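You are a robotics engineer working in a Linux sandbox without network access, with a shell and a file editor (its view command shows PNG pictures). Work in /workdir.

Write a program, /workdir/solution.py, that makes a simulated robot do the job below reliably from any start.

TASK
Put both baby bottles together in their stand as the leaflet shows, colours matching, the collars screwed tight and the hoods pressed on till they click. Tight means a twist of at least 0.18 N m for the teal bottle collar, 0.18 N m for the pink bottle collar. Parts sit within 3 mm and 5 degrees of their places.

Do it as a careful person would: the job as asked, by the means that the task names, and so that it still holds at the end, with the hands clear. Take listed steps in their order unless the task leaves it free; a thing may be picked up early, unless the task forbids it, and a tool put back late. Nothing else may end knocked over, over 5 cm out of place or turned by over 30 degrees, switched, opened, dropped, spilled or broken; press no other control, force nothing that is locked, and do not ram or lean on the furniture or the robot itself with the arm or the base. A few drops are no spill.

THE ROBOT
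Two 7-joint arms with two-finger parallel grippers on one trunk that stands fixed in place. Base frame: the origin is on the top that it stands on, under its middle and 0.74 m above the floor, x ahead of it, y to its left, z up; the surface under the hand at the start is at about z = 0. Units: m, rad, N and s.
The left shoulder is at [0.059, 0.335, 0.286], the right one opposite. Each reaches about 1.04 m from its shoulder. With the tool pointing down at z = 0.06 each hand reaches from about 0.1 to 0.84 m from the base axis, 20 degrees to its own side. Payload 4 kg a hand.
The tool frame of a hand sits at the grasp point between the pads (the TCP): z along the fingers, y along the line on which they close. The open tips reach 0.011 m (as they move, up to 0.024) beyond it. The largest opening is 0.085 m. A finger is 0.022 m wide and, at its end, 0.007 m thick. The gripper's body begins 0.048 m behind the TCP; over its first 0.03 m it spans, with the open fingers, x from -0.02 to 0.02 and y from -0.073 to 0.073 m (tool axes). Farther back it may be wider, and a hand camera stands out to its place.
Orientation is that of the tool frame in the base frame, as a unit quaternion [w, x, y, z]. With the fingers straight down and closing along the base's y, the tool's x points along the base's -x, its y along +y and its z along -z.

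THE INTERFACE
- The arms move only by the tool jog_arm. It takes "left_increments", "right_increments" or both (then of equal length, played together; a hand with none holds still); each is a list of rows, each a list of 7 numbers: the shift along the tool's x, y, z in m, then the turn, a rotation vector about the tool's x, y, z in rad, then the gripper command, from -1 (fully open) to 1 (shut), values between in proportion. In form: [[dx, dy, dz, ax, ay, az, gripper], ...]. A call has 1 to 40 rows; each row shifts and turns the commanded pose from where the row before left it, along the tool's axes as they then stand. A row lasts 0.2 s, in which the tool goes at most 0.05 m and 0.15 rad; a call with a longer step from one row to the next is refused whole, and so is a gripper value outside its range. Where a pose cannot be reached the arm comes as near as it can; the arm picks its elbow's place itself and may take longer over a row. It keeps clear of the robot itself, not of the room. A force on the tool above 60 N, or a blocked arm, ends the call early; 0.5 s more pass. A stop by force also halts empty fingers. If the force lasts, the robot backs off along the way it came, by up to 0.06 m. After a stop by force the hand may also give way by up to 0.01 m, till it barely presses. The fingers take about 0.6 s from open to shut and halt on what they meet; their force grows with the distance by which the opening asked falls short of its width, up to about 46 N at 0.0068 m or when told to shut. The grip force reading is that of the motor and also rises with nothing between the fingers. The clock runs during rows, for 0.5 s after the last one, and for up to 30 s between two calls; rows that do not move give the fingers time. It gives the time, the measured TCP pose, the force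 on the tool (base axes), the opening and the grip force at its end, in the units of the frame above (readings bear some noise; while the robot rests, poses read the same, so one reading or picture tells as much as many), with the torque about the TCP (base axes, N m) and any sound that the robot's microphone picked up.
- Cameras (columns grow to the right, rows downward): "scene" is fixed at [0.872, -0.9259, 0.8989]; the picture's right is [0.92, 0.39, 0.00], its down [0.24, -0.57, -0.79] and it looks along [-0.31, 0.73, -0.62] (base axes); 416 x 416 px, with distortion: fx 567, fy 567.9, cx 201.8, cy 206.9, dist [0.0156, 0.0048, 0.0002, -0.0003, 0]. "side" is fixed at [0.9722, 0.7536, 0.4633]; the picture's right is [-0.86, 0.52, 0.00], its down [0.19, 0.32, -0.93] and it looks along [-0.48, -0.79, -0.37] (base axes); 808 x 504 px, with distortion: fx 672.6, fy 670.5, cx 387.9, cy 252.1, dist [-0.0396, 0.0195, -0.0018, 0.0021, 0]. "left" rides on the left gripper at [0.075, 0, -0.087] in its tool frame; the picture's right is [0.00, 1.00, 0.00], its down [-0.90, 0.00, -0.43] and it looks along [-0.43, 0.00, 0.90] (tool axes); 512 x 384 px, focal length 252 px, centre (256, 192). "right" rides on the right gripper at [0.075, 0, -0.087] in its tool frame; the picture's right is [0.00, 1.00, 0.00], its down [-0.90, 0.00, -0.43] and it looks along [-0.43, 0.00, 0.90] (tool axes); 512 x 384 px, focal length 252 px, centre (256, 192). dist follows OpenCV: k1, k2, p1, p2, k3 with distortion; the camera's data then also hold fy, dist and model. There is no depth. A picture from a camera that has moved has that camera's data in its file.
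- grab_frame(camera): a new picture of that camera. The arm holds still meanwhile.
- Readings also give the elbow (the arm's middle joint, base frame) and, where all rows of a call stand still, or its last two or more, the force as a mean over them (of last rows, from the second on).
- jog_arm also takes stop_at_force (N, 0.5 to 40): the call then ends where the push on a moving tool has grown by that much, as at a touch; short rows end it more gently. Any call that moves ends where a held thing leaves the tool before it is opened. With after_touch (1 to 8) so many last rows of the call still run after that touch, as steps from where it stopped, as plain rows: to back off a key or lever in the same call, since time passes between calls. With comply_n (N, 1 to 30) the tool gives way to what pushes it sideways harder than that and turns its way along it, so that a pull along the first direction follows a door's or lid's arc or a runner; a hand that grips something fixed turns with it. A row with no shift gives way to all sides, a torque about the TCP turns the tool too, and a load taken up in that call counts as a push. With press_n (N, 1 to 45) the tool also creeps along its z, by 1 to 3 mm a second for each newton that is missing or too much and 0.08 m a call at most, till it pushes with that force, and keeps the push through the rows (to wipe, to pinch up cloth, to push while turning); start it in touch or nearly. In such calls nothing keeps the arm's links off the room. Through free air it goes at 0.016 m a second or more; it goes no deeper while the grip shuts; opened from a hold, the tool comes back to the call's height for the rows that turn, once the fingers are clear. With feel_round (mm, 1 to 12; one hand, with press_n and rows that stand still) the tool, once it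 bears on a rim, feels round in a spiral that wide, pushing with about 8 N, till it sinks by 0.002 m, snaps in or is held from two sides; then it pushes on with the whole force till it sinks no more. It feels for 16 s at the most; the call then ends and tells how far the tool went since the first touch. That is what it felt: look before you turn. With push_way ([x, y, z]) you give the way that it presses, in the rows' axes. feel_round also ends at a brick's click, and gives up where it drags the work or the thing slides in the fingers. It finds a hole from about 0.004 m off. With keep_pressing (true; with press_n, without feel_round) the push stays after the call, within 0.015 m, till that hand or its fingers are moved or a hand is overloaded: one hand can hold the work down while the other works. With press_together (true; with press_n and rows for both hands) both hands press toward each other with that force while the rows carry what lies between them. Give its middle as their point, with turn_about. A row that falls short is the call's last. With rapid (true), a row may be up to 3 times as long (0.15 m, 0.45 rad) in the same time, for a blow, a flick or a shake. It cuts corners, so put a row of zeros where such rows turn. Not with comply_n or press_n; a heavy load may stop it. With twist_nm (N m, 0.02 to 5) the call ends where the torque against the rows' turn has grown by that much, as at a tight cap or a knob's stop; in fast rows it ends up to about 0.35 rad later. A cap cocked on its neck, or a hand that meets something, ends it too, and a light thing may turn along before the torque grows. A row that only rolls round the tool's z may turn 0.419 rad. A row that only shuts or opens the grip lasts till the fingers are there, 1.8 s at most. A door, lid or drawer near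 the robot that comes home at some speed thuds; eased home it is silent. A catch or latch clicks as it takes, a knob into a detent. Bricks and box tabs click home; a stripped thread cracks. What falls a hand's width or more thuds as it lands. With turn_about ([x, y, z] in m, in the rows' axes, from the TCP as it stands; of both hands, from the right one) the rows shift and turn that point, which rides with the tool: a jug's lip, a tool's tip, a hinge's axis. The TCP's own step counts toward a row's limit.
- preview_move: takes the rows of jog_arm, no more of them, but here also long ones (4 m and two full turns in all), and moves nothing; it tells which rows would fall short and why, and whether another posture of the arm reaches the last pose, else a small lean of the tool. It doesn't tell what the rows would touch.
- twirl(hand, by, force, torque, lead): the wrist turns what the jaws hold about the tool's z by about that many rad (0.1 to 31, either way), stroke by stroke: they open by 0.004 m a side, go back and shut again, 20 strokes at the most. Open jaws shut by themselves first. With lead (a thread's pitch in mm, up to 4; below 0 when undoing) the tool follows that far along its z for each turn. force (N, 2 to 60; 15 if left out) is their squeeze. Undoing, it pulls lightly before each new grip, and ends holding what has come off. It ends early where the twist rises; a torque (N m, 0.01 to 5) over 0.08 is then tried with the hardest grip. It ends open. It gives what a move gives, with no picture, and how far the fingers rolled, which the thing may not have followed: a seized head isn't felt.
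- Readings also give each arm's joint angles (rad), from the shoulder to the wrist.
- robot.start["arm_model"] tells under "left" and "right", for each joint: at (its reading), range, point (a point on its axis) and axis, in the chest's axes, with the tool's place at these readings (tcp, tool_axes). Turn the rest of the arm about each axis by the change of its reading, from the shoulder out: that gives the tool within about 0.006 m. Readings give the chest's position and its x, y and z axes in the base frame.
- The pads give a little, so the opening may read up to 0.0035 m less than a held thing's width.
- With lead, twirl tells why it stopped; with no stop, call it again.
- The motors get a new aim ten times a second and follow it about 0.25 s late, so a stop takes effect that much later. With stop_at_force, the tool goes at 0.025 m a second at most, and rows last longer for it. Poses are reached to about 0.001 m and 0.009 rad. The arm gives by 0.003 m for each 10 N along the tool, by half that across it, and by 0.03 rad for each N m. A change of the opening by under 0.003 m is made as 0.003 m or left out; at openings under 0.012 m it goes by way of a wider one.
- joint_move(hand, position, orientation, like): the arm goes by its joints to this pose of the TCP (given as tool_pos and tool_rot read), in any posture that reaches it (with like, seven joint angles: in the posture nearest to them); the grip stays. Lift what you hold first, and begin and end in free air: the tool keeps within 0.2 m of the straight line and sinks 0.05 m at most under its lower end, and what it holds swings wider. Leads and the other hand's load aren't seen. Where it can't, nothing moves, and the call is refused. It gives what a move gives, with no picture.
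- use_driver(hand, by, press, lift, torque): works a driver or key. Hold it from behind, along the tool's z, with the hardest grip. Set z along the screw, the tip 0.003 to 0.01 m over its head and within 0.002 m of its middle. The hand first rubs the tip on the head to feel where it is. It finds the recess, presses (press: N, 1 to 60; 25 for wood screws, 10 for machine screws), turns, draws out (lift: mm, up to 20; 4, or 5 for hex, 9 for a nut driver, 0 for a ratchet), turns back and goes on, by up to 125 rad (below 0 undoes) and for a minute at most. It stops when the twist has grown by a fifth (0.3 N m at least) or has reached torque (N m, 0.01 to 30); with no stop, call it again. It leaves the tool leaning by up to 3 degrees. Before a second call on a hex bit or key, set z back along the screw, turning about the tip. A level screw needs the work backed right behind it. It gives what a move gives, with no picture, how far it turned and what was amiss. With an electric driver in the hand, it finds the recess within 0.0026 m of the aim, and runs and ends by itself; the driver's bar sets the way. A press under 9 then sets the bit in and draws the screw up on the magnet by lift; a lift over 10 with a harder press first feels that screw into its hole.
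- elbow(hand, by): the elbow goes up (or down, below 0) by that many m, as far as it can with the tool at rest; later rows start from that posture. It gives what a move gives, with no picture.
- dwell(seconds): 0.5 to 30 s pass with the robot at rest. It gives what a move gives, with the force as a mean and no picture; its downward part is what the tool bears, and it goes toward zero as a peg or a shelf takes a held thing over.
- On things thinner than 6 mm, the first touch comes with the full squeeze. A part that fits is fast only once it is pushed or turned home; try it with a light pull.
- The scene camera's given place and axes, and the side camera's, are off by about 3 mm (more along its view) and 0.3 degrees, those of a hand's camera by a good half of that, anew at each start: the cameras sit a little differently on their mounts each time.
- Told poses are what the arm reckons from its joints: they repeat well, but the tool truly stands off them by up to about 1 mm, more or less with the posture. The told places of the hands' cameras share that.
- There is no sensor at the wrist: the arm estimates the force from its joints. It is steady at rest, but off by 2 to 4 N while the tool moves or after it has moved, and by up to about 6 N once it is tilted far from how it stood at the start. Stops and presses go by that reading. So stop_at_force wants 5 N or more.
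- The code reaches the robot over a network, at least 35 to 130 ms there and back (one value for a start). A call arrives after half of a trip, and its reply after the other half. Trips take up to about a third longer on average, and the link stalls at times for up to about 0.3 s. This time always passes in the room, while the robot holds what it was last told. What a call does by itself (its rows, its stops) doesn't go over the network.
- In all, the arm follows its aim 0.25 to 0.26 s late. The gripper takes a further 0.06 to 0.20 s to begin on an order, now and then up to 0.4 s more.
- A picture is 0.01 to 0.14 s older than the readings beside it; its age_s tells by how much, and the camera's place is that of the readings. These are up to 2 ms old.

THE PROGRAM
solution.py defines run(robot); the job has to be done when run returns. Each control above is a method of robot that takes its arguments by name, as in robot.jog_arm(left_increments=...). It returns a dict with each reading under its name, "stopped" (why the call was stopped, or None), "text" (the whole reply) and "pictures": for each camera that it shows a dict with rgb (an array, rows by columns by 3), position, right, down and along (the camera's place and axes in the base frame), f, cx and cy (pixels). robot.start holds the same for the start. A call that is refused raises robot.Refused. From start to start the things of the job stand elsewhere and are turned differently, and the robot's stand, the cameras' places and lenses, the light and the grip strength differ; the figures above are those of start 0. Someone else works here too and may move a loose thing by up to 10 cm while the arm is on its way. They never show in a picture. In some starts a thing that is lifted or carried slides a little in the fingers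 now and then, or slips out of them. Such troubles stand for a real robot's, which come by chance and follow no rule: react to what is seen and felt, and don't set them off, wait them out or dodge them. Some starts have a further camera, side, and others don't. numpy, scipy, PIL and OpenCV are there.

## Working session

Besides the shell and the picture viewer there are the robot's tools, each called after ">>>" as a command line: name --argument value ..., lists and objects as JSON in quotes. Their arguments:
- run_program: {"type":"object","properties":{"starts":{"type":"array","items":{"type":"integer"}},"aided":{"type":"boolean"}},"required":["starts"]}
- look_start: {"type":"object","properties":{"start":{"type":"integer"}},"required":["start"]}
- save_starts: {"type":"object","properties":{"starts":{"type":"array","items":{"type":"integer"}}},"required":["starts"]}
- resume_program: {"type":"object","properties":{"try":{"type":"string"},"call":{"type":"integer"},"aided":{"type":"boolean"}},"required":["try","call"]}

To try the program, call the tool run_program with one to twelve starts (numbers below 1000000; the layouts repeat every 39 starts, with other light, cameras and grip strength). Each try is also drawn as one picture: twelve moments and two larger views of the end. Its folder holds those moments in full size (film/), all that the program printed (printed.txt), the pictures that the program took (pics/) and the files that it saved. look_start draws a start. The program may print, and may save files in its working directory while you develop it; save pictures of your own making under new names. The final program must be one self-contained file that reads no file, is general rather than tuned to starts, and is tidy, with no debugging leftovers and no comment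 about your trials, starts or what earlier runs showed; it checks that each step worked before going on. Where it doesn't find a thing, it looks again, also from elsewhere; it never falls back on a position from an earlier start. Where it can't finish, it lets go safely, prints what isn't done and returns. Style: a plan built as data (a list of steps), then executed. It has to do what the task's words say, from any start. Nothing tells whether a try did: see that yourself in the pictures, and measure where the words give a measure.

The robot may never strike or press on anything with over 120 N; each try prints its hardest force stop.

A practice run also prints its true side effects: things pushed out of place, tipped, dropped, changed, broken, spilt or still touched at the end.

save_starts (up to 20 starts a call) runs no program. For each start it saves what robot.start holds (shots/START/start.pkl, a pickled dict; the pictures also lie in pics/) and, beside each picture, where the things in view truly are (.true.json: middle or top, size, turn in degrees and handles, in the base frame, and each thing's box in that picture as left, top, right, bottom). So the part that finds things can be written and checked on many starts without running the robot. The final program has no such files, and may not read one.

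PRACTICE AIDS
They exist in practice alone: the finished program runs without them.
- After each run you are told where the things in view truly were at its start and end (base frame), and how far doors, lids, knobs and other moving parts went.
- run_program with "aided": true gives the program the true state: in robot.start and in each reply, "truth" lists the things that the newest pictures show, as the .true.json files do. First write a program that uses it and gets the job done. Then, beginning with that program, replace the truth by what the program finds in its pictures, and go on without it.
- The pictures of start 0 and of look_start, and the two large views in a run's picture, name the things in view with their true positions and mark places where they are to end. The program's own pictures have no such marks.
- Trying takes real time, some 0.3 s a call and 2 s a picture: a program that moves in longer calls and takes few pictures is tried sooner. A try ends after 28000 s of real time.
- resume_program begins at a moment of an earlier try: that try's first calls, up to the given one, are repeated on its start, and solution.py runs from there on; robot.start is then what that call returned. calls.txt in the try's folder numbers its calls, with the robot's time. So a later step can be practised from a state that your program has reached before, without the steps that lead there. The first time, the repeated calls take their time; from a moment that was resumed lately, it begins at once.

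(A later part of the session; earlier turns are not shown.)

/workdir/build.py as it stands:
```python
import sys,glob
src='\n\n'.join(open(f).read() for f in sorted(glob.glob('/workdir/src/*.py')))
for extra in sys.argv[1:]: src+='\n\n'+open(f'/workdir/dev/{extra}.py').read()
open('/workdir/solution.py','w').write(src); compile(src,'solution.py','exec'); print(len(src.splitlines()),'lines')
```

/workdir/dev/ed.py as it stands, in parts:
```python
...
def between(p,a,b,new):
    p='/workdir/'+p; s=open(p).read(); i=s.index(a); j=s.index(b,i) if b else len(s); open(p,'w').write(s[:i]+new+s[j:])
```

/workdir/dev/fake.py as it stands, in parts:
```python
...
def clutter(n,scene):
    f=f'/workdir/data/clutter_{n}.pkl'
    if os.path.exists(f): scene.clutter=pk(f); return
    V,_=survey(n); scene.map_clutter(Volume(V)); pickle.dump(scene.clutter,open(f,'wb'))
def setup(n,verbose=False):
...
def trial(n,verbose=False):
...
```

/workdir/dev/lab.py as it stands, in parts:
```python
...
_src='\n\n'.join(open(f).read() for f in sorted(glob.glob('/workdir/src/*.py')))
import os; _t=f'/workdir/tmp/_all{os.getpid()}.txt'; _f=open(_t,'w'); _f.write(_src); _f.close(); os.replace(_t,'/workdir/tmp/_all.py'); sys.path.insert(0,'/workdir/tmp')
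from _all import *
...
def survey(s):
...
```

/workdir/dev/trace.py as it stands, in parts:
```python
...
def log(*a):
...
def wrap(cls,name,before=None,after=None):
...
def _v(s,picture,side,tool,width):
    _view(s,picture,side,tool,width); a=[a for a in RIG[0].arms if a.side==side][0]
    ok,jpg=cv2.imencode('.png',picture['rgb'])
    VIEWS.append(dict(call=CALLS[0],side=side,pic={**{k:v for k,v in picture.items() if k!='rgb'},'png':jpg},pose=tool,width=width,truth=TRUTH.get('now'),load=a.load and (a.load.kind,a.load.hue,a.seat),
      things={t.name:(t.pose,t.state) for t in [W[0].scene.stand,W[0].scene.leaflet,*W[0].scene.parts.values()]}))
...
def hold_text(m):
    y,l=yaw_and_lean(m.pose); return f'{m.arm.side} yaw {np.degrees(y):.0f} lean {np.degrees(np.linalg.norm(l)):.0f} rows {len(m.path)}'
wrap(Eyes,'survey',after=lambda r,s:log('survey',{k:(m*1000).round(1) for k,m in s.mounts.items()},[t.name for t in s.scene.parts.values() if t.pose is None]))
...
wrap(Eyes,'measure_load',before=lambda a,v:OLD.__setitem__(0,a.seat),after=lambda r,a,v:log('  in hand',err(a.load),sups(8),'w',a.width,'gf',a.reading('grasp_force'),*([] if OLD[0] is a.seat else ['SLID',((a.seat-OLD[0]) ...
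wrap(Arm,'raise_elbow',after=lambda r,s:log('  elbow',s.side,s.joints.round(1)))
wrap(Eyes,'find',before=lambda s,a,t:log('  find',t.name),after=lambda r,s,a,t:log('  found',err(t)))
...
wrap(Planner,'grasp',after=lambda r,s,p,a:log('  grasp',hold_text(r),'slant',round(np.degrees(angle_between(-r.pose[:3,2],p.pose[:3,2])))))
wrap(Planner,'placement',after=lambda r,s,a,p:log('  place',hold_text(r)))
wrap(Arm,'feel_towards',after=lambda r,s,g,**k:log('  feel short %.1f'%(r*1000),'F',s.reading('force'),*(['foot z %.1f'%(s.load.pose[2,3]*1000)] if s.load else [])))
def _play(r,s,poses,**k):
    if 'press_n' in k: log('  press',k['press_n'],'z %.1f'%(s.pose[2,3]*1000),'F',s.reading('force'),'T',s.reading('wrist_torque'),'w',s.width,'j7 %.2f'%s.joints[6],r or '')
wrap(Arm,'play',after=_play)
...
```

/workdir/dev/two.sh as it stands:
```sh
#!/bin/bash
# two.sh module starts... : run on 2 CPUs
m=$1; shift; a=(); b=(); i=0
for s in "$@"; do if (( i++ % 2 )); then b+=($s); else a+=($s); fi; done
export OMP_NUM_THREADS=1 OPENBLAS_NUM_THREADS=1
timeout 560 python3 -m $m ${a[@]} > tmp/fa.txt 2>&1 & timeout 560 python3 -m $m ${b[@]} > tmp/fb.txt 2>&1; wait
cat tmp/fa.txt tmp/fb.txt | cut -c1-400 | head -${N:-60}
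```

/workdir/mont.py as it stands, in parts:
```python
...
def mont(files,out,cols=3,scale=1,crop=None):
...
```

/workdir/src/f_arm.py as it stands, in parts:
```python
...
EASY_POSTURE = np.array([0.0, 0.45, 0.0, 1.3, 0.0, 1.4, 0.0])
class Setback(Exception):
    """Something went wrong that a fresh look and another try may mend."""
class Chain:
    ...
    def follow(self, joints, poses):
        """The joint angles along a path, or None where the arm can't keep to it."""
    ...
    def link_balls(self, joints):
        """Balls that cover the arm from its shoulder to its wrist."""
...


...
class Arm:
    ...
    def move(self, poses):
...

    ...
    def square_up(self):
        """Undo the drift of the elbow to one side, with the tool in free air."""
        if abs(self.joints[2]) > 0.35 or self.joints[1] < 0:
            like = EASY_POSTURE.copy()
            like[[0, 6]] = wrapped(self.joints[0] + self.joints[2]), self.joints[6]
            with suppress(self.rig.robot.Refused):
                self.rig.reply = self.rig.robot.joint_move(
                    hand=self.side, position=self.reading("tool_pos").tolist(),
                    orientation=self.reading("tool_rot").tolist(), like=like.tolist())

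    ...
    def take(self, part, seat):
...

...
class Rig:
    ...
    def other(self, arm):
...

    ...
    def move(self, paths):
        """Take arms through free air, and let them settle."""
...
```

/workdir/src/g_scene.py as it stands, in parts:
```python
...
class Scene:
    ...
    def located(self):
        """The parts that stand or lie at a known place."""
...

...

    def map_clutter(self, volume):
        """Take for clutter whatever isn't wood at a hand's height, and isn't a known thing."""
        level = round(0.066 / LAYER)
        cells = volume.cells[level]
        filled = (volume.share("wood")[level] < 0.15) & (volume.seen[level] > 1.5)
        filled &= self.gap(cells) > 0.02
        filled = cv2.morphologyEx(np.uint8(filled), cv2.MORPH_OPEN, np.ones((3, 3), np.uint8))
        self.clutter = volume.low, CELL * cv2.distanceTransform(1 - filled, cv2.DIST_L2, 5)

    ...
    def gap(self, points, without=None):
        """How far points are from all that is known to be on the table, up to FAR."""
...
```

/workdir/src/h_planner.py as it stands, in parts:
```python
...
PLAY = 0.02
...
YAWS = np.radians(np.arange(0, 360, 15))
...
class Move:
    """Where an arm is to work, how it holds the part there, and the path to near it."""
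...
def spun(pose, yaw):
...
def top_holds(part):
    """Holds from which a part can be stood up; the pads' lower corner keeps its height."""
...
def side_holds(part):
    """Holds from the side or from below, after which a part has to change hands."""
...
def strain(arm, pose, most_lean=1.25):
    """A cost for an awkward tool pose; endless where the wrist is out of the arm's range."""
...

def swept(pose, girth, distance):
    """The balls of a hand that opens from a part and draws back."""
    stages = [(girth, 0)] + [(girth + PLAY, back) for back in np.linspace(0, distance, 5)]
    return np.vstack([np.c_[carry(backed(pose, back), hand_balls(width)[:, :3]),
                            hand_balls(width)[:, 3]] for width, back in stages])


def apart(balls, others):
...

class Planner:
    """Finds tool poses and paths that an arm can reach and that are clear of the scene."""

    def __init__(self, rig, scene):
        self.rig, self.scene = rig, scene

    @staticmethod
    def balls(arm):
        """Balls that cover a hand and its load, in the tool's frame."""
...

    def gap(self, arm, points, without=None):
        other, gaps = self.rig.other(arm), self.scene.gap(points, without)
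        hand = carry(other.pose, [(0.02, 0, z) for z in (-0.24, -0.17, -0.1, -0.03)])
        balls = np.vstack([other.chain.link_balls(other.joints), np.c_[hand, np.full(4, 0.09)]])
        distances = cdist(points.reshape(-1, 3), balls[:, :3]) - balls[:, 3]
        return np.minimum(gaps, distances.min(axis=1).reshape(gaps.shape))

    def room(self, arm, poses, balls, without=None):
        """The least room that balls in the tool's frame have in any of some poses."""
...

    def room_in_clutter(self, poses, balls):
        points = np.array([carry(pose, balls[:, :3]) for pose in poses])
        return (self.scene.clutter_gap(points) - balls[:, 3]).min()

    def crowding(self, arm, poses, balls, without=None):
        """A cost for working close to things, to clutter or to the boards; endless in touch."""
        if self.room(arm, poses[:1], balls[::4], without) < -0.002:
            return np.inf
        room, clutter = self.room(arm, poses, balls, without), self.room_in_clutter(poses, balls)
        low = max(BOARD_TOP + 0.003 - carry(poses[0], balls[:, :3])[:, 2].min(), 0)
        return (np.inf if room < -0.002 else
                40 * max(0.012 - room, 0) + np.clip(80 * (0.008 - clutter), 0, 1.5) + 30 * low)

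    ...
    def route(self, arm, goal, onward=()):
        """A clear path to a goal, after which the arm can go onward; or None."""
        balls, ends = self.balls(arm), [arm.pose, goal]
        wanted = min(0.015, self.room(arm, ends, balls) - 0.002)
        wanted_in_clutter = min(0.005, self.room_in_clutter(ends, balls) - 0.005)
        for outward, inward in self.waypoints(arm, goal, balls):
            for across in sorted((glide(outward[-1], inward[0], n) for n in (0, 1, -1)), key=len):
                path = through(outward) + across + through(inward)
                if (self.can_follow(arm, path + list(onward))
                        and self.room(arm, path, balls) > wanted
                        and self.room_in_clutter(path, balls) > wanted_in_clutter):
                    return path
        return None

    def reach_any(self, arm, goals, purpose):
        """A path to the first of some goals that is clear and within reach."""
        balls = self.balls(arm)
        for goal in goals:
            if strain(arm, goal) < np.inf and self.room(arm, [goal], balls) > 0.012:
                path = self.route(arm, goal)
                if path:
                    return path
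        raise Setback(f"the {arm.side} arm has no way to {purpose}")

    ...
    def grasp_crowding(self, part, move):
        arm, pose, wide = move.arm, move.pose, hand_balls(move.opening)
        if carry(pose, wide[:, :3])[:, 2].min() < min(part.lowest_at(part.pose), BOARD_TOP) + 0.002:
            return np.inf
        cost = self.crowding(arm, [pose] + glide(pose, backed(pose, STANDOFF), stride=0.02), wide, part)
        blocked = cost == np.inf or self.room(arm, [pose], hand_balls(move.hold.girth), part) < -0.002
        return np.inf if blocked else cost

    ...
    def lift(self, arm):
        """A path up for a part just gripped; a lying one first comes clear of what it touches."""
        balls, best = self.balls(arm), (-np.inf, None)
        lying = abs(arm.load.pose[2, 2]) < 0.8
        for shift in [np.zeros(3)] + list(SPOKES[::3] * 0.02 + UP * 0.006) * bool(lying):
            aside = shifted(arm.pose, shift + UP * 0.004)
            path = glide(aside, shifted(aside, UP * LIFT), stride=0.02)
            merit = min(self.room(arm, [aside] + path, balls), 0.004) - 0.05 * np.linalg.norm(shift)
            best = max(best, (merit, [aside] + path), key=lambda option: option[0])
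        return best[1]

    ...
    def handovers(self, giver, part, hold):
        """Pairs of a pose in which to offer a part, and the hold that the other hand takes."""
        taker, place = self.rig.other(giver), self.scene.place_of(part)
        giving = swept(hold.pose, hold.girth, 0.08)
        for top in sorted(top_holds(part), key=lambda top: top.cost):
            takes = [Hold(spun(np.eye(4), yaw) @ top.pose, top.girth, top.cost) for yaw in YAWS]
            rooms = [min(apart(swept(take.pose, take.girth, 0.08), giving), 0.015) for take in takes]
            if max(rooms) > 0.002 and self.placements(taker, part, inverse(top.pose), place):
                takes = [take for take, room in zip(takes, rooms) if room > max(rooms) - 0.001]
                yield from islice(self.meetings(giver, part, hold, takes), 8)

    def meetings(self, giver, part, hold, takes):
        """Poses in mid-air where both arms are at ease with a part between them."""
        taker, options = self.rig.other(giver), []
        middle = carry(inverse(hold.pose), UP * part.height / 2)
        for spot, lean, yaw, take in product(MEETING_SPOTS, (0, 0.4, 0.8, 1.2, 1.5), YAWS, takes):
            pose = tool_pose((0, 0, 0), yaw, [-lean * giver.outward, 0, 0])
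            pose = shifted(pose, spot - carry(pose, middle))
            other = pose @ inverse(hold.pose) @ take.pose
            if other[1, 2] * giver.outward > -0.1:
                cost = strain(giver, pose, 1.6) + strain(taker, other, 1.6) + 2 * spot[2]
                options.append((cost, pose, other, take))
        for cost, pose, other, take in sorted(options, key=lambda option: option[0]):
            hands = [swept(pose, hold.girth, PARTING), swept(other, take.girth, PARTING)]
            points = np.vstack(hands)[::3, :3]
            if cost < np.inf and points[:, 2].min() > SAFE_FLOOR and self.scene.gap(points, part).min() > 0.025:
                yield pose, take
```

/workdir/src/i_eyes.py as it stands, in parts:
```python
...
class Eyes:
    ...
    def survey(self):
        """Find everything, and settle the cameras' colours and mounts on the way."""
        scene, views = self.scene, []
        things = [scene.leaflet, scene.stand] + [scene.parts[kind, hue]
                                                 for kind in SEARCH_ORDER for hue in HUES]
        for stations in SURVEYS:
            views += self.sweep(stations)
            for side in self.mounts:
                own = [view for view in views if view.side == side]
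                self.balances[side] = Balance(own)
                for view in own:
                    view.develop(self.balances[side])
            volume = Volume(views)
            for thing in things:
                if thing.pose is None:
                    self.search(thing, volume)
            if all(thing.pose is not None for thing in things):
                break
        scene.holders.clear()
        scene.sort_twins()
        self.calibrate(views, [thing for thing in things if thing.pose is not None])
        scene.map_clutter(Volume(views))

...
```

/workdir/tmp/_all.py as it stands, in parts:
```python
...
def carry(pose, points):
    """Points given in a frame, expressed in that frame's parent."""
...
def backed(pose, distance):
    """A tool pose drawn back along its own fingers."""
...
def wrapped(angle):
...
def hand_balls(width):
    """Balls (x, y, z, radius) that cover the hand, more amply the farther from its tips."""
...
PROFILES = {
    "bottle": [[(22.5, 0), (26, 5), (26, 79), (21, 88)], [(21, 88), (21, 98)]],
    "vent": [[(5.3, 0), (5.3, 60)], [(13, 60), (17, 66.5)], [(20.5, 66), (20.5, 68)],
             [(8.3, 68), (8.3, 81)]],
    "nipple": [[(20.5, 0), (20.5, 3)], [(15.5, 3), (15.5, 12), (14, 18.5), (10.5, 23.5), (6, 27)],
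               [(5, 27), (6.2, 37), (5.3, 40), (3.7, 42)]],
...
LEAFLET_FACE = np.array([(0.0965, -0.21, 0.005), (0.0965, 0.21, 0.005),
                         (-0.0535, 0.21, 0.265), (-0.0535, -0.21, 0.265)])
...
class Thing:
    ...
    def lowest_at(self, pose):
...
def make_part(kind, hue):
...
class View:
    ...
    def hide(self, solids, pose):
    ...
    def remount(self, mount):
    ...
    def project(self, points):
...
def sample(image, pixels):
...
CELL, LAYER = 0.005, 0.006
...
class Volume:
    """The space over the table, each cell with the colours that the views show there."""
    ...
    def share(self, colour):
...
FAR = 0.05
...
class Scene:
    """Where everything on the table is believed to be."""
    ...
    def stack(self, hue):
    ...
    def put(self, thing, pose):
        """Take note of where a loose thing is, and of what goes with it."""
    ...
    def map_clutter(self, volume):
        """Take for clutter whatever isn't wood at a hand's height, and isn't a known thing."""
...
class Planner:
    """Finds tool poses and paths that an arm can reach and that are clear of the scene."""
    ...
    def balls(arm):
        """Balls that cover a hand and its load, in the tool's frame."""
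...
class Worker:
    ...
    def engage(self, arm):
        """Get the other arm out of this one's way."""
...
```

```bash
cd /workdir && pkill -f dev.fake; cat > tmp/prof.py <<'E'
from dev.fake import *
import cProfile,pstats,signal
def h(*a): raise KeyboardInterrupt
signal.signal(signal.SIGALRM,h); signal.alarm(90)
p=cProfile.Profile(); p.enable()
try: trial(int(sys.argv[1]))
except KeyboardInterrupt: pass
p.disable(); pstats.Stats(p).sort_stats('cumtime').print_stats(22)
E
OMP_NUM_THREADS=1 python3 -m tmp.prof 0 > tmp/p0.txt & OMP_NUM_THREADS=1 python3 -m tmp.prof 9 > tmp/p9.txt; wait; grep -v '^$' tmp/p0.txt | cut -c1-120 | sed 's#/workdir/tmp/##'; grep -v '^$' tmp/p9.txt | cut -c1-120| sed 's#/workdir/tmp/##'
```

```text
0 t331 cpu57 pcollar:l sl36 ln36 op20
         33042008 function calls (33036645 primitive calls) in 57.001 seconds
   Ordered by: cumulative time
   List reduced from 338 to 22 due to restriction <22>
   ncalls  tottime  percall  cumtime  percall filename:lineno(function)
        1    0.000    0.000   57.020   57.020 /workdir/dev/fake.py:78(trial)
       10    0.000    0.000   56.324    5.632 _all.py:1608(set_in)
       10    0.001    0.000   49.477    4.948 _all.py:1617(pick_up)
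       20    0.045    0.002   48.128    2.406 /workdir/dev/fake.py:81(grasp)
       20    0.371    0.019   48.077    2.404 _all.py:1271(grasp)
    17756    0.150    0.000   42.791    0.002 _all.py:1185(room)
    17910    0.901    0.000   42.265    0.002 _all.py:1178(gap)
     5012    0.083    0.000   39.104    0.008 _all.py:1300(grasp_crowding)
     6203    0.076    0.000   33.906    0.005 _all.py:1194(crowding)
    17910    7.851    0.000   29.644    0.002 _all.py:1051(gap)
   200334    2.826    0.000   13.858    0.000 _all.py:279(gap)
   994579   11.558    0.000   11.558    0.000 {method 'reduce' of 'numpy.ufunc' objects}
   196804    0.099    0.000    7.159    0.000 {method 'sum' of 'numpy.ndarray' objects}
       50    0.012    0.000    6.948    0.139 _all.py:1326(placements)
       30    0.001    0.000    5.253    0.175 _all.py:1338(placement)
   460422    1.421    0.000    4.778    0.000 _all.py:297(box_gap)
       10    0.000    0.000    4.413    0.441 _all.py:1682(set_down)
    59229    0.289    0.000    4.354    0.000 _all.py:1141(strain)
    18703    0.232    0.000    4.127    0.000 _all.py:824(link_balls)
    43434    0.209    0.000    3.808    0.000 _all.py:85(yaw_and_lean)
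    44718    0.174    0.000    3.475    0.000 _all.py:43(swing)
         9039442 function calls (9038422 primitive calls) in 90.003 seconds
   Ordered by: cumulative time
   List reduced from 304 to 22 due to restriction <22>
   ncalls  tottime  percall  cumtime  percall filename:lineno(function)
        5    0.060    0.012  163.347   32.669 _all.py:1308(sequel_cost)
        1    0.000    0.000   90.007   90.007 _all.py:1608(set_in)
        1    0.000    0.000   89.775   89.775 _all.py:1617(pick_up)
        1    0.000    0.000   89.775   89.775 /workdir/dev/fake.py:81(grasp)
        1    0.000    0.000   89.746   89.746 _all.py:1271(grasp)
     3316   72.981    0.022   77.215    0.023 _all.py:1159(apart)
        5    0.000    0.000   76.102   15.220 {built-in method builtins.any}
        5    0.032    0.006   76.101   15.220 _all.py:1353(handovers)
     4284    0.031    0.000   12.889    0.003 _all.py:1300(grasp_crowding)
     5356    0.039    0.000   11.481    0.002 _all.py:1185(room)
     5367    0.216    0.000   11.306    0.002 _all.py:1178(gap)
     2761    0.016    0.000    9.781    0.004 _all.py:1194(crowding)
     5367    2.008    0.000    8.003    0.001 _all.py:1051(gap)
   306463    4.449    0.000    4.449    0.000 {method 'reduce' of 'numpy.ufunc' objects}
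    58945    0.794    0.000    3.967    0.000 _all.py:279(gap)
    58601    0.029    0.000    1.752    0.000 {method 'sum' of 'numpy.ndarray' objects}
   135312    0.411    0.000    1.352    0.000 _all.py:297(box_gap)
     3321    0.118    0.000    1.216    0.000 _all.py:1152(swept)
   209832    1.169    0.000    1.203    0.000 _all.py:61(carry)
     5418    0.059    0.000    1.142    0.000 _all.py:824(link_balls)
```

```bash
cd /workdir && python3 - <<'E'
from dev.ed import *
between('src/h_planner.py','def swept(','class Planner','''def swept(pose, girth, distance):
    """Points of a hand that opens from a part and draws back."""
    stages = [(girth, 0)] + [(girth + PLAY, back) for back in np.linspace(0, distance, 4)]
    return np.vstack([carry(backed(pose, back), hand_balls(width)[:, :3]) for width, back in stages])


''')
sub('src/h_planner.py','''        giving = swept(hold.pose, hold.girth, 0.08)
''','''        giving = cKDTree(swept(hold.pose, hold.girth, 0.06))
''')
sub('src/h_planner.py','''            rooms = [min(apart(swept(take.pose, take.girth, 0.08), giving), 0.015) for take in takes]
            if max(rooms) > 0.002 and''','''            rooms = [min(giving.query(swept(take.pose, take.girth, 0.06),
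                                      distance_upper_bound=0.02)[0].min(), 0.02) for take in takes]
            if max(rooms) > 0.009 and''')
sub('src/h_planner.py','points = np.vstack(hands)[::3, :3]','points = np.vstack(hands)[::3]')
E
cat > tmp/k2.py <<'E'
from dev.fake import *
print(len(hand_balls(.07)))
for kind in PROFILES:
    p=make_part(kind,'pink'); p.pose=np.eye(4)
    tops=sorted(top_holds(p),key=lambda t:t.cost)
    print(kind,len(tops))
    for h in side_holds(p):
        if h.cost not in(0,.15,.3,.15*3): continue
        sl=np.degrees(np.arctan2(-h.pose[0,2],-h.pose[2,2]))
        if round(sl)%30 or abs(sl)<89: continue
        t0=time.time(); g=cKDTree(swept(h.pose,h.girth,.06)); out=[]
        for top in [tops[0]]+[t for t in tops if abs(np.degrees(np.arccos(-t.pose[2,2]))-36)<1][:2]:
            r=[min(g.query(swept(spun(np.eye(4),y)@top.pose,top.girth,.06),distance_upper_bound=.03)[0].min(),.03) for y in YAWS]
            out.append(f'{max(r)*1000:.0f}')
        print('  cost',round(h.cost,2),'slant %.0f'%sl,out,end=';')
    print('\n%.2f s'%(time.time()-t0))
r,w=setup(0); p=w.scene.parts['collar','pink']; arm=w.rig.arms[0]; w.engage(arm)
rows=[]
for h in top_holds(p):
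    for y in YAWS:
        pose=spun(p.pose,y)@h.pose; m=Move(arm,pose,h,h.girth+PLAY); st=strain(arm,pose)
        if st<9: rows.append((h.cost+st+w.planner.grasp_crowding(p,m),h.cost,st,w.planner.room(arm,[pose],hand_balls(m.opening),p),w.planner.room_in_clutter([pose],hand_balls(m.opening)),carry(pose,hand_balls(m.opening)[:,:3])[:,2].min(),p.lowest_at(p.pose)))
rows=np.array(rows); print(rows[np.argsort(rows[:,0])[:4]]); z=rows[rows[:,1]<.2]; print(z[np.argsort(z[:,0])[:4]]); print(p.pose)
E
python3 -m tmp.k2
```

```text
1386
bottle 33
  cost 0.0 slant 90 ['16', '18', '18'];  cost 0.0 slant 120 ['27', '30', '30'];  cost 0.0 slant 150 ['28', '30', '30'];  cost 0.0 slant 180 ['27', '30', '30'];  cost 0.0 slant -150 ['28', '30', '30'];  cost 0.0 slant -120 ['27', '30', '30'];  cost 0.0 slant -90 ['16', '18', '18'];  cost 0.15 slant 90 ['29', '29', '29'];  cost 0.15 slant 120 ['30', '30', '30'];  cost 0.15 slant 150 ['30', '30', '30'];  cost 0.15 slant 180 ['30', '30', '30'];  cost 0.15 slant -150 ['30', '30', '30'];  cost 0.15 slant -120 ['30', '30', '30'];  cost 0.15 slant -90 ['29', '29', '29'];  cost 0.3 slant 90 ['13', '10', '10'];  cost 0.3 slant 120 ['17', '22', '22'];  cost 0.3 slant 150 ['20', '24', '24'];  cost 0.3 slant 180 ['21', '22', '22'];  cost 0.3 slant -150 ['20', '24', '24'];  cost 0.3 slant -120 ['17', '22', '22'];  cost 0.3 slant -90 ['13', '10', '10'];  cost 0.45 slant 90 ['9', '1', '1'];  cost 0.45 slant 120 ['13', '11', '11'];  cost 0.45 slant -120 ['13', '11', '11'];  cost 0.45 slant -90 ['9', '1', '1'];
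0.20 s
vent 11
  cost 0.0 slant 90 ['10', '10', '10'];  cost 0.0 slant 120 ['10', '12', '12'];  cost 0.0 slant 150 ['11', '11', '11'];  cost 0.0 slant -150 ['11', '11', '11'];  cost 0.0 slant -120 ['10', '12', '12'];  cost 0.0 slant -90 ['10', '10', '10'];
0.15 s
nipple 11
  cost 0.0 slant 90 ['10', '6', '6'];  cost 0.0 slant 120 ['10', '13', '13'];  cost 0.0 slant 150 ['10', '12', '12'];  cost 0.0 slant 180 ['11', '11', '11'];  cost 0.0 slant -150 ['10', '12', '12'];  cost 0.0 slant -120 ['10', '13', '13'];  cost 0.0 slant -90 ['10', '6', '6'];
0.15 s
collar 22
  cost 0.0 slant 90 ['10', '5', '5'];  cost 0.0 slant 120 ['16', '17', '17'];  cost 0.0 slant 150 ['20', '20', '20'];  cost 0.0 slant 180 ['23', '21', '21'];  cost 0.0 slant -150 ['20', '20', '20'];  cost 0.0 slant -120 ['16', '17', '17'];  cost 0.0 slant -90 ['10', '5', '5'];
0.17 s
hood 22
  cost 0.0 slant 90 ['12', '9', '9'];  cost 0.0 slant 120 ['17', '22', '22'];  cost 0.0 slant 150 ['21', '24', '24'];  cost 0.0 slant 180 ['23', '22', '22'];  cost 0.0 slant -150 ['21', '24', '24'];  cost 0.0 slant -120 ['17', '22', '22'];  cost 0.0 slant -90 ['12', '9', '9'];  cost 0.15 slant 90 ['9', '2', '2'];  cost 0.15 slant 120 ['14', '13', '13'];  cost 0.15 slant 150 ['18', '18', '18'];  cost 0.15 slant 180 ['22', '19', '19'];  cost 0.15 slant -150 ['18', '18', '18'];  cost 0.15 slant -120 ['14', '13', '13'];  cost 0.15 slant -90 ['9', '2', '2'];
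0.19 s
[[ 1.369  0.695  0.45   0.019  0.005  0.017  0.009]
 [ 1.518  0.695  0.424  0.007  0.005  0.017  0.009]
 [ 1.519  0.845  0.45   0.019  0.005  0.02   0.009]
 [ 1.549  0.     0.049  0.014 -0.013  0.018  0.009]]
[[ 1.549  0.     0.049  0.014 -0.013  0.018  0.009]
 [ 1.575  0.     0.075  0.012 -0.013  0.018  0.009]
 [ 1.634  0.     0.022  0.009 -0.013  0.018  0.009]
 [ 1.699  0.15   0.049  0.015 -0.013  0.021  0.009]]
[[ 1.     0.016 -0.     0.53 ]
 [-0.016  1.     0.     0.31 ]
 [ 0.    -0.     1.     0.009]
 [ 0.     0.     0.     1.   ]]
```

```bash
cd /workdir && cat > tmp/cl.py <<'E'
from dev.fake import *
ims=[]
for n in map(int,sys.argv[1:]):
    V,T=survey(n); sc=Scene()
    for v in V: v.remount(FOUND[n]['mounts'][v.side])
    for t in [sc.leaflet,sc.stand,*sc.parts.values()]:
        if t.name in FOUND[n]['poses']: sc.put(t,FOUND[n]['poses'][t.name])
    vol=Volume(V); sc.map_clutter(vol)
    g=np.mgrid[0:1:.0025,-.7:.7:.0025,0:1].transpose(1,2,3,0)[:,:,0]
    acc=0;wt=1e-6
    for v in V:
        px=v.project(g); o=sample(v.open,px); acc=acc+np.stack([sample(np.float32(v.rgb[...,c]),px) for c in(2,1,0)],-1)*o[...,None]; wt=wt+o[...,None]
    im=np.uint8(acc/wt); m=cv2.resize(np.uint8(sc.clutter[1]==0),im.shape[1::-1],interpolation=0)
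    cv2.drawContours(im,cv2.findContours(m,cv2.RETR_LIST,1)[0],-1,(0,0,255),1)
    im=np.ascontiguousarray(im[::-1,::-1]); cv2.putText(im,str(n),(5,25),0,.8,(0,255,255),2); ims.append(im)
mont(ims,'tmp/m.png',3)
E
python3 -m tmp.cl 0 1 12 20 27 11 32 30 16
```

```text
(no output)
```

View /workdir/tmp/m.png

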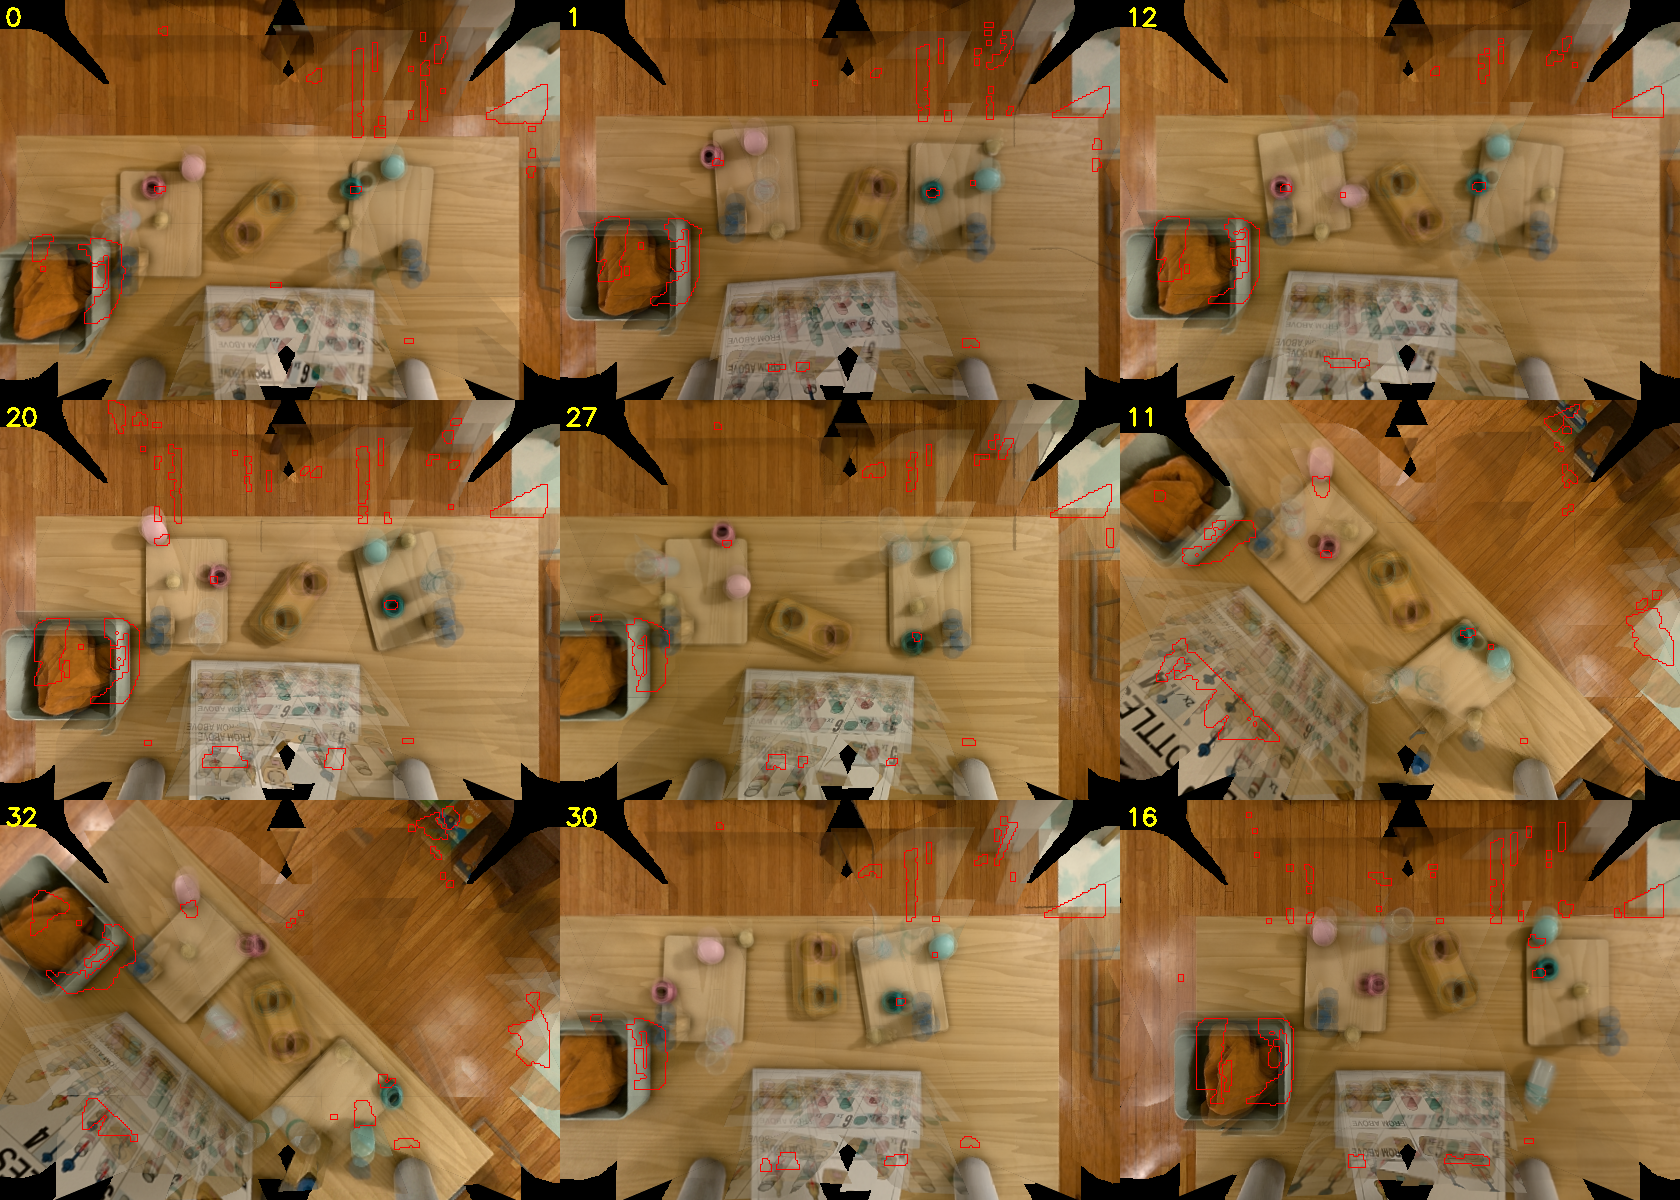

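```bash
cd /workdir && python3 - <<'E'
from dev.ed import *
between('src/g_scene.py','    def map_clutter','        filled = cv2.morph','''    def map_clutter(self, views):
        """Take for clutter whatever isn't wood at a hand's height, and isn't a known thing."""
        for view, part in product(views, self.located()):
            view.hide(part.solids, part.pose)
        for view in views:
            view.hide([LEAFLET_FACE], self.leaflet.pose)
        volume, level = Volume(views), round(0.066 / LAYER)
        filled = (volume.share("wood")[level] < 0.15) & (volume.seen[level] > 1.5)
        filled &= self.gap(volume.cells[level]) > 0.02
''')
sub('src/i_eyes.py','scene.map_clutter(Volume(views))','scene.map_clutter(views)')
sub('dev/fake.py','scene.map_clutter(Volume(V))','scene.map_clutter(V)')
E
rm data/clutter_*.pkl; dev/two.sh dev.fake 0 9 16 19 22 29 11 17 21 23 34 32
```

```text
0 t328 cpu14 
16 t410 cpu63 tbottle:r sl90 ln9 op20; HANDOVER sl0 ln46/44
22 t347 cpu20 pbottle:l sl90 ln28 op20; HANDOVER sl46 ln46/44; pcollar:l sl24 ln9 op20
11 t340 cpu14 tnipple:l sl24 ln6 op20; phood:l sl36 ln23 op20
21 t341 cpu13 tbottle:r sl90 ln1 op20; HANDOVER sl0 ln46/44; tnipple:r sl36 ln15 op20
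34 t347 cpu14 pbottle:l sl90 ln4 op20; HANDOVER sl0 ln46/44
9 t328 cpu118 pbottle:l sl60 ln32 op20
19 t337 cpu14 pbottle:l sl90 ln12 op20; HANDOVER sl0 ln46/44
29 t273 cpu26 tbottle:r sl105 ln20 op20; HANDOVER sl0 ln46/59; **set in the pink nipple: there is no way to hand the pink nipple over; tnipple:r sl36 ln17 op20; thood:r sl36 ln21 op20
17 t260 cpu29 pbottle:l sl90 ln3 op20; HANDOVER sl0 ln46/46; **set in the pink nipple: there is no way to hand the pink nipple over; thood:r sl24 ln13 op20; **press on the teal hood: the left arm has no way to reach over the stand
23 t344 cpu16 pbottle:l sl90 ln5 op20; HANDOVER sl36 ln46/44
32 t339 cpu57 pbottle:l sl105 ln16 op20; HANDOVER sl0 ln46/59; tcollar:r sl24 ln14 op20; thood:r sl46 ln34 op20
```

```bash
cd /workdir && cat > tmp/k1.py <<'E'
from dev.fake import *
import dev.fake as F
def dbg(self, arm, path):
    joints=arm.joints
    trail = arm.chain.follow(joints, path)
    if trail is None:
        n=max(i for i in range(len(path)) if i==0 or arm.chain.follow(joints,path[:i]) is not None) if len(WHY)<9 else 0
        t=arm.chain.follow(joints,path[:n]); WHY.append(f'ik {n}/{len(path)} {(t[-1] if t else joints).round(1)}'); return False
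    links = np.vstack([arm.chain.link_balls(joints)[3:] for joints in trail[::2] + trail[-1:]])
    g=self.gap(arm, links[:, :3]); ok=g.min() > FAR - 1e-6
    b=self.balls(arm)
    WHY.append(f'ok room {self.room(arm,path,b):.3f} cl {self.room_in_clutter(path,b):.3f} ends {self.room(arm,[arm.pose],b):.3f}' if ok else f'links {links[g.argmin(),:3].round(2)} other {self.rig.other(arm).pose[:3,3].round(2)}')
    return ok
WHY=[]
Planner.can_follow=dbg
def show(m): print('  ',m,len(WHY)); [print('     ',w) for w in WHY[:6:1]]
i0=Setback.__init__
def ini(s,m): i0(s,m); show(m)
Setback.__init__=ini
for name in('grasp','placement','reach_any'):
    def mk(f,name):
        def g(*a,**k):
            WHY.clear(); r=f(*a,**k)
            if r is None: show(name+' none '+str(a[1].pose[:3,3])+str(a[1].joints.round(1)))
            return r
        return g
    setattr(Planner,name,mk(getattr(Planner,name),name))
for n in map(int,sys.argv[1:]): trial(n)
E
dev/two.sh tmp.k1 17 29; OMP_NUM_THREADS=1 python3 -m tmp.prof 9 | grep -v '^$'| cut -c1-120| sed 's#/workdir/tmp/##' | head -18
```

```text
   placement none [0.413 0.163 0.124][-0.   0.5 -0.6  2.   0.4  0.7 -2. ] 0
   placement none [0.518 0.35  0.117][ 2.4 -0.8  2.1  1.8  0.8  1.  -0.9] 792
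      ik 5/12 [ 2.8 -0.9  2.   1.6  0.8  1.2 -0.8]
      ik 13/44 [ 2.9 -0.6  2.5  1.7  0.4  1.  -2.4]
      ik 32/55 [ 2.8 -1.3  1.4  1.5  1.3  1.7  2.8]
      ik 8/15 [ 2.9 -0.8  2.   1.4  0.8  1.4 -0.7]
      ik 16/47 [ 2.9 -0.6  2.5  1.6  0.4  1.1 -2.5]
      ik 34/58 [ 2.9 -1.2  1.3  1.4  1.3  1.8  2.8]
   there is no way to hand the pink nipple over 792
      ik 5/12 [ 2.8 -0.9  2.   1.6  0.8  1.2 -0.8]
      ik 13/44 [ 2.9 -0.6  2.5  1.7  0.4  1.  -2.4]
      ik 32/55 [ 2.8 -1.3  1.4  1.5  1.3  1.7  2.8]
      ik 8/15 [ 2.9 -0.8  2.   1.4  0.8  1.4 -0.7]
      ik 16/47 [ 2.9 -0.6  2.5  1.6  0.4  1.1 -2.5]
      ik 34/58 [ 2.9 -1.2  1.3  1.4  1.3  1.8  2.8]
   the left arm has no way to reach over the stand 201
      ik 0/3 [ 2.9 -0.8  1.6  1.8  0.8  1.4 -0. ]
      ik 5/45 [ 2.9 -0.6  1.8  1.8  0.6  1.3 -0.6]
      ik 6/45 [ 2.9 -0.9  1.4  1.8  0.9  1.5  0.7]
      ik 0/3 [ 2.9 -0.8  1.6  1.8  0.8  1.4 -0. ]
      ik 5/45 [ 2.9 -0.6  1.8  1.8  0.6  1.3 -0.6]
      ik 6/45 [ 2.9 -0.9  1.4  1.8  0.9  1.5  0.7]
17 t260 cpu33 pbottle:l sl90 ln3 op20; HANDOVER sl0 ln46/46; **set in the pink nipple: there is no way to hand the pink nipple over; thood:r sl24 ln13 op20; **press on the teal hood: the left arm has no way to reach over the stand
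   placement none [ 0.352 -0.235  0.127][-0.6  0.7 -1.   2.   0.3  1.  -0.5] 0
   placement none [0.648 0.265 0.108][ 2.8 -1.1  2.1  1.2  0.9  1.3 -0.6] 792
      ik 4/14 [ 2.9 -1.   2.   1.4  0.9  1.3 -0.6]
      ik 8/44 [ 2.9 -0.9  2.2  1.3  0.7  1.2 -1.6]
      ik 21/55 [ 2.9 -1.2  1.6  1.4  1.2  1.6  1.6]
      ik 6/17 [ 2.9 -0.9  2.   1.3  0.8  1.5 -0.6]
      ik 10/47 [ 2.9 -0.8  2.2  1.2  0.6  1.4 -1.6]
      ik 22/58 [ 2.9 -1.1  1.6  1.3  1.1  1.7  1.6]
   there is no way to hand the pink nipple over 792
      ik 4/14 [ 2.9 -1.   2.   1.4  0.9  1.3 -0.6]
      ik 8/44 [ 2.9 -0.9  2.2  1.3  0.7  1.2 -1.6]
      ik 21/55 [ 2.9 -1.2  1.6  1.4  1.2  1.6  1.6]
      ik 6/17 [ 2.9 -0.9  2.   1.3  0.8  1.5 -0.6]
      ik 10/47 [ 2.9 -0.8  2.2  1.2  0.6  1.4 -1.6]
      ik 22/58 [ 2.9 -1.1  1.6  1.3  1.1  1.7  1.6]
29 t273 cpu35 tbottle:r sl105 ln20 op20; HANDOVER sl0 ln46/59; **set in the pink nipple: there is no way to hand the pink nipple over; tnipple:r sl36 ln17 op20; thood:r sl36 ln21 op20
         54604428 function calls (54590235 primitive calls) in 89.998 seconds
   Ordered by: cumulative time
   List reduced from 310 to 22 due to restriction <22>
   ncalls  tottime  percall  cumtime  percall filename:lineno(function)
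       43    0.024    0.001  173.085    4.025 _all.py:1305(sequel_cost)
        2    0.006    0.003   90.839   45.420 /workdir/dev/fake.py:81(grasp)
        1    0.000    0.000   90.002   90.002 _all.py:1606(set_in)
        1    0.000    0.000   89.809   89.809 _all.py:1615(pick_up)
        2    0.040    0.020   89.703   44.851 _all.py:1268(grasp)
       43    0.001    0.000   86.230    2.005 {built-in method builtins.any}
       44   36.447    0.828   86.196    1.959 _all.py:1350(handovers)
     1125    0.153    0.000   42.854    0.038 _all.py:1323(placements)
    23776    0.102    0.000   30.238    0.001 _all.py:1182(room)
    23790    0.387    0.000   29.884    0.001 _all.py:1175(gap)
    23140    0.037    0.000   29.831    0.001 _all.py:1191(crowding)
    23791    3.909    0.000   22.196    0.001 _all.py:1054(gap)
   263066    3.128    0.000   15.197    0.000 _all.py:279(gap)
    64480    0.671    0.000   11.585    0.000 _all.py:1144(strain)
```

```bash
cd /workdir && python3 - <<'E'
from dev.ed import *
sub('src/f_arm.py','''            like = EASY_POSTURE.copy()
            like[[0, 6]] = wrapped(self.joints[0] + self.joints[2]), self.joints[6]
''','''            x, y, _ = self.pose[:3, 3] - self.shoulder
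            like = EASY_POSTURE.copy()
            like[0] = np.arctan2(y, x) * self.chain.axes[0, 2]
''')
between('src/h_planner.py','    def gap(self, arm, points','    def room_in_clutter','''    def gap(self, points, arm=None, without=None):
        """How far points are from the scene and, if they are an arm's, from the other arm."""
        gaps = self.scene.gap(points, without)
        if arm is None:
            return gaps
        other = self.rig.other(arm)
        hand = carry(other.pose, [(0.02, 0, z) for z in (-0.24, -0.17, -0.1, -0.03)])
        balls = np.vstack([other.chain.link_balls(other.joints), np.c_[hand, np.full(4, 0.09)]])
        distances = cdist(points.reshape(-1, 3), balls[:, :3]) - balls[:, 3]
        return np.minimum(gaps, distances.min(axis=1).reshape(gaps.shape))

    def room(self, poses, balls, arm=None, without=None):
        """The least room that balls in the tool's frame have in any of some poses."""
        points = np.array([carry(pose, balls[:, :3]) for pose in poses])
        return (self.gap(points, arm, without) - balls[:, 3]).min()

''')
import re
s=open('/workdir/src/h_planner.py').read()
s=s.replace('def crowding(self, arm, poses, balls, without=None)','def crowding(self, poses, balls, without)')
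s=s.replace('self.room(arm, poses[:1], balls[::4], without)','self.room(poses[:1], balls[::4], without=without)')
s=s.replace('room, clutter = self.room(arm, poses, balls, without), self.room_in_clutter(poses, balls)','room, clutter = self.room(poses, balls, without=without), self.room_in_clutter(poses, balls)')
s=s.replace('self.gap(arm, links[:, :3])','self.gap(links[:, :3], arm)')
s=s.replace('self.room(arm, ends, balls)','self.room(ends, balls, arm)').replace('self.room(arm, path, balls)','self.room(path, balls, arm)').replace('self.room(arm, [goal], balls)','self.room([goal], balls, arm)')
s=s.replace('self.crowding(arm, ','self.crowding(').replace('self.room(arm, [pose], hand_balls(move.hold.girth), part)','self.room([pose], hand_balls(move.hold.girth), without=part)')
s=s.replace('arm, pose, wide = move.arm, move.pose, hand_balls(move.opening)','pose, wide = move.pose, hand_balls(move.opening)')
s=s.replace('self.room(arm, [aside] + path, balls)','self.room([aside] + path, balls)')
open('/workdir/src/h_planner.py','w').write(s)
sub('tmp/k1.py','self.gap(arm, links[:, :3])','self.gap(links[:, :3],arm)')
sub('tmp/k1.py','self.room(arm,path,b)','self.room(path,b,arm)')
sub('tmp/k1.py','self.room(arm,[arm.pose],b)','self.room([arm.pose],b,arm)')
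E
grep -n "room(" src/*.py | grep "arm,"; dev/two.sh dev.fake $(seq 0 38) | sort -n
```

```text
src/h_planner.py:180:            if strain(arm, goal) < np.inf and self.room([goal], balls, arm) > 0.012:
0 t328 cpu13 
1 t329 cpu14 tnipple:r sl24 ln9 op20
2 t323 cpu14 
3 t355 cpu15 
4 t331 cpu14 pbottle:l sl56 ln5 op20
5 t326 cpu14 
6 t332 cpu14 
7 t377 cpu51 thood:r sl24 ln12 op20
8 t339 cpu14 
9 t337 cpu13 pbottle:l sl90 ln2 op20; HANDOVER sl0 ln46/44
10 t341 cpu13 pbottle:l sl90 ln7 op20; HANDOVER sl0 ln46/44; phood:l sl24 ln10 op20
11 t340 cpu12 tnipple:l sl24 ln6 op20; phood:l sl36 ln23 op20
12 t332 cpu13 phood:l sl24 ln8 op20
13 t340 cpu13 
14 t356 cpu14 pbottle:l sl90 ln7 op20; HANDOVER sl0 ln46/44
15 t330 cpu24 
16 t405 cpu61 tbottle:r sl90 ln9 op20; HANDOVER sl0 ln46/44
17 t345 cpu20 pbottle:l sl90 ln3 op20; HANDOVER sl0 ln46/46; thood:r sl24 ln13 op20
18 t324 cpu12 
19 t337 cpu12 pbottle:l sl90 ln12 op20; HANDOVER sl0 ln46/44
20 t327 cpu13 phood:l sl24 ln13 op20
21 t341 cpu11 tbottle:r sl90 ln1 op20; HANDOVER sl0 ln46/44; tnipple:r sl36 ln15 op20
22 t343 cpu14 pbottle:l sl90 ln28 op20; HANDOVER sl0 ln46/44; pcollar:l sl24 ln9 op20
23 t341 cpu11 pbottle:l sl90 ln5 op20; HANDOVER sl0 ln46/44
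24 t344 cpu12 tnipple:r sl24 ln5 op20
25 t329 cpu12 
26 t322 cpu12 
27 t334 cpu11 
28 t324 cpu13 tbottle:r sl56 ln6 op20
29 t362 cpu18 tbottle:r sl105 ln20 op20; HANDOVER sl0 ln46/59; tnipple:r sl36 ln17 op20; thood:r sl36 ln21 op20
30 t329 cpu11 
31 t341 cpu11 
32 t339 cpu46 pbottle:l sl105 ln16 op20; HANDOVER sl0 ln46/59; tcollar:r sl24 ln14 op20; thood:r sl46 ln34 op20
33 t326 cpu11 
34 t346 cpu11 pbottle:l sl90 ln4 op20; HANDOVER sl0 ln46/44
35 t324 cpu12 thood:r sl24 ln18 op20
36 t321 cpu13 
37 t353 cpu32 tnipple:r sl24 ln6 op20
38 t343 cpu15 
```

```bash
cd /workdir && python3 - <<'E'
from dev.ed import *
sub('dev/trace.py',"wrap(Arm,'raise_elbow',after=lambda r,s:log('  elbow',s.side,s.joints.round(1)))","Q=[0]\nwrap(Arm,'square_up',before=lambda s:Q.__setitem__(0,s.joints),after=lambda r,s:(Q[0]!=s.joints).any() and log('  square',s.side,Q[0].round(1),s.joints.round(1)))\nwrap(Worker,'hand_over',before=lambda s,a:log('  HANDOVER',a.side))\nwrap(Worker,'put_aside',before=lambda s,a:log('  ASIDE',a.side))\nwrap(Worker,'stroke',after=lambda r,s,a,p:log('  stroke',p,'z %.1f sunk %.1f twist %.2f'%(r[0]*1e3,r[1]*1e3,r[2]),'w',a.width,a.joints.round(1)))")
sub('dev/trace.py',"wrap(Planner,'placement',after=lambda r,s,a,p:log('  place',hold_text(r)))\n","wrap(Worker,'lower_onto',before=lambda s,a,p:log('  lower',a.side,'slant %.0f'%np.degrees(np.arccos(-a.seat[2,2]))))\n")
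sub('dev/trace.py',"if 'press_n' in k: log(","if 'press_n' in k and len(poses)<9: log(")
sub('dev/trace.py',"a.load.hue,a.seat)","a.load.hue,a.seat,a.girth)")
sub('dev/trace.py',"return f'{m.arm.side} yaw","return f'op {(m.opening-m.hold.girth)*1e3:.0f} {m.arm.side} yaw")
E
python3 build.py trace
```

```text
1944 lines
```

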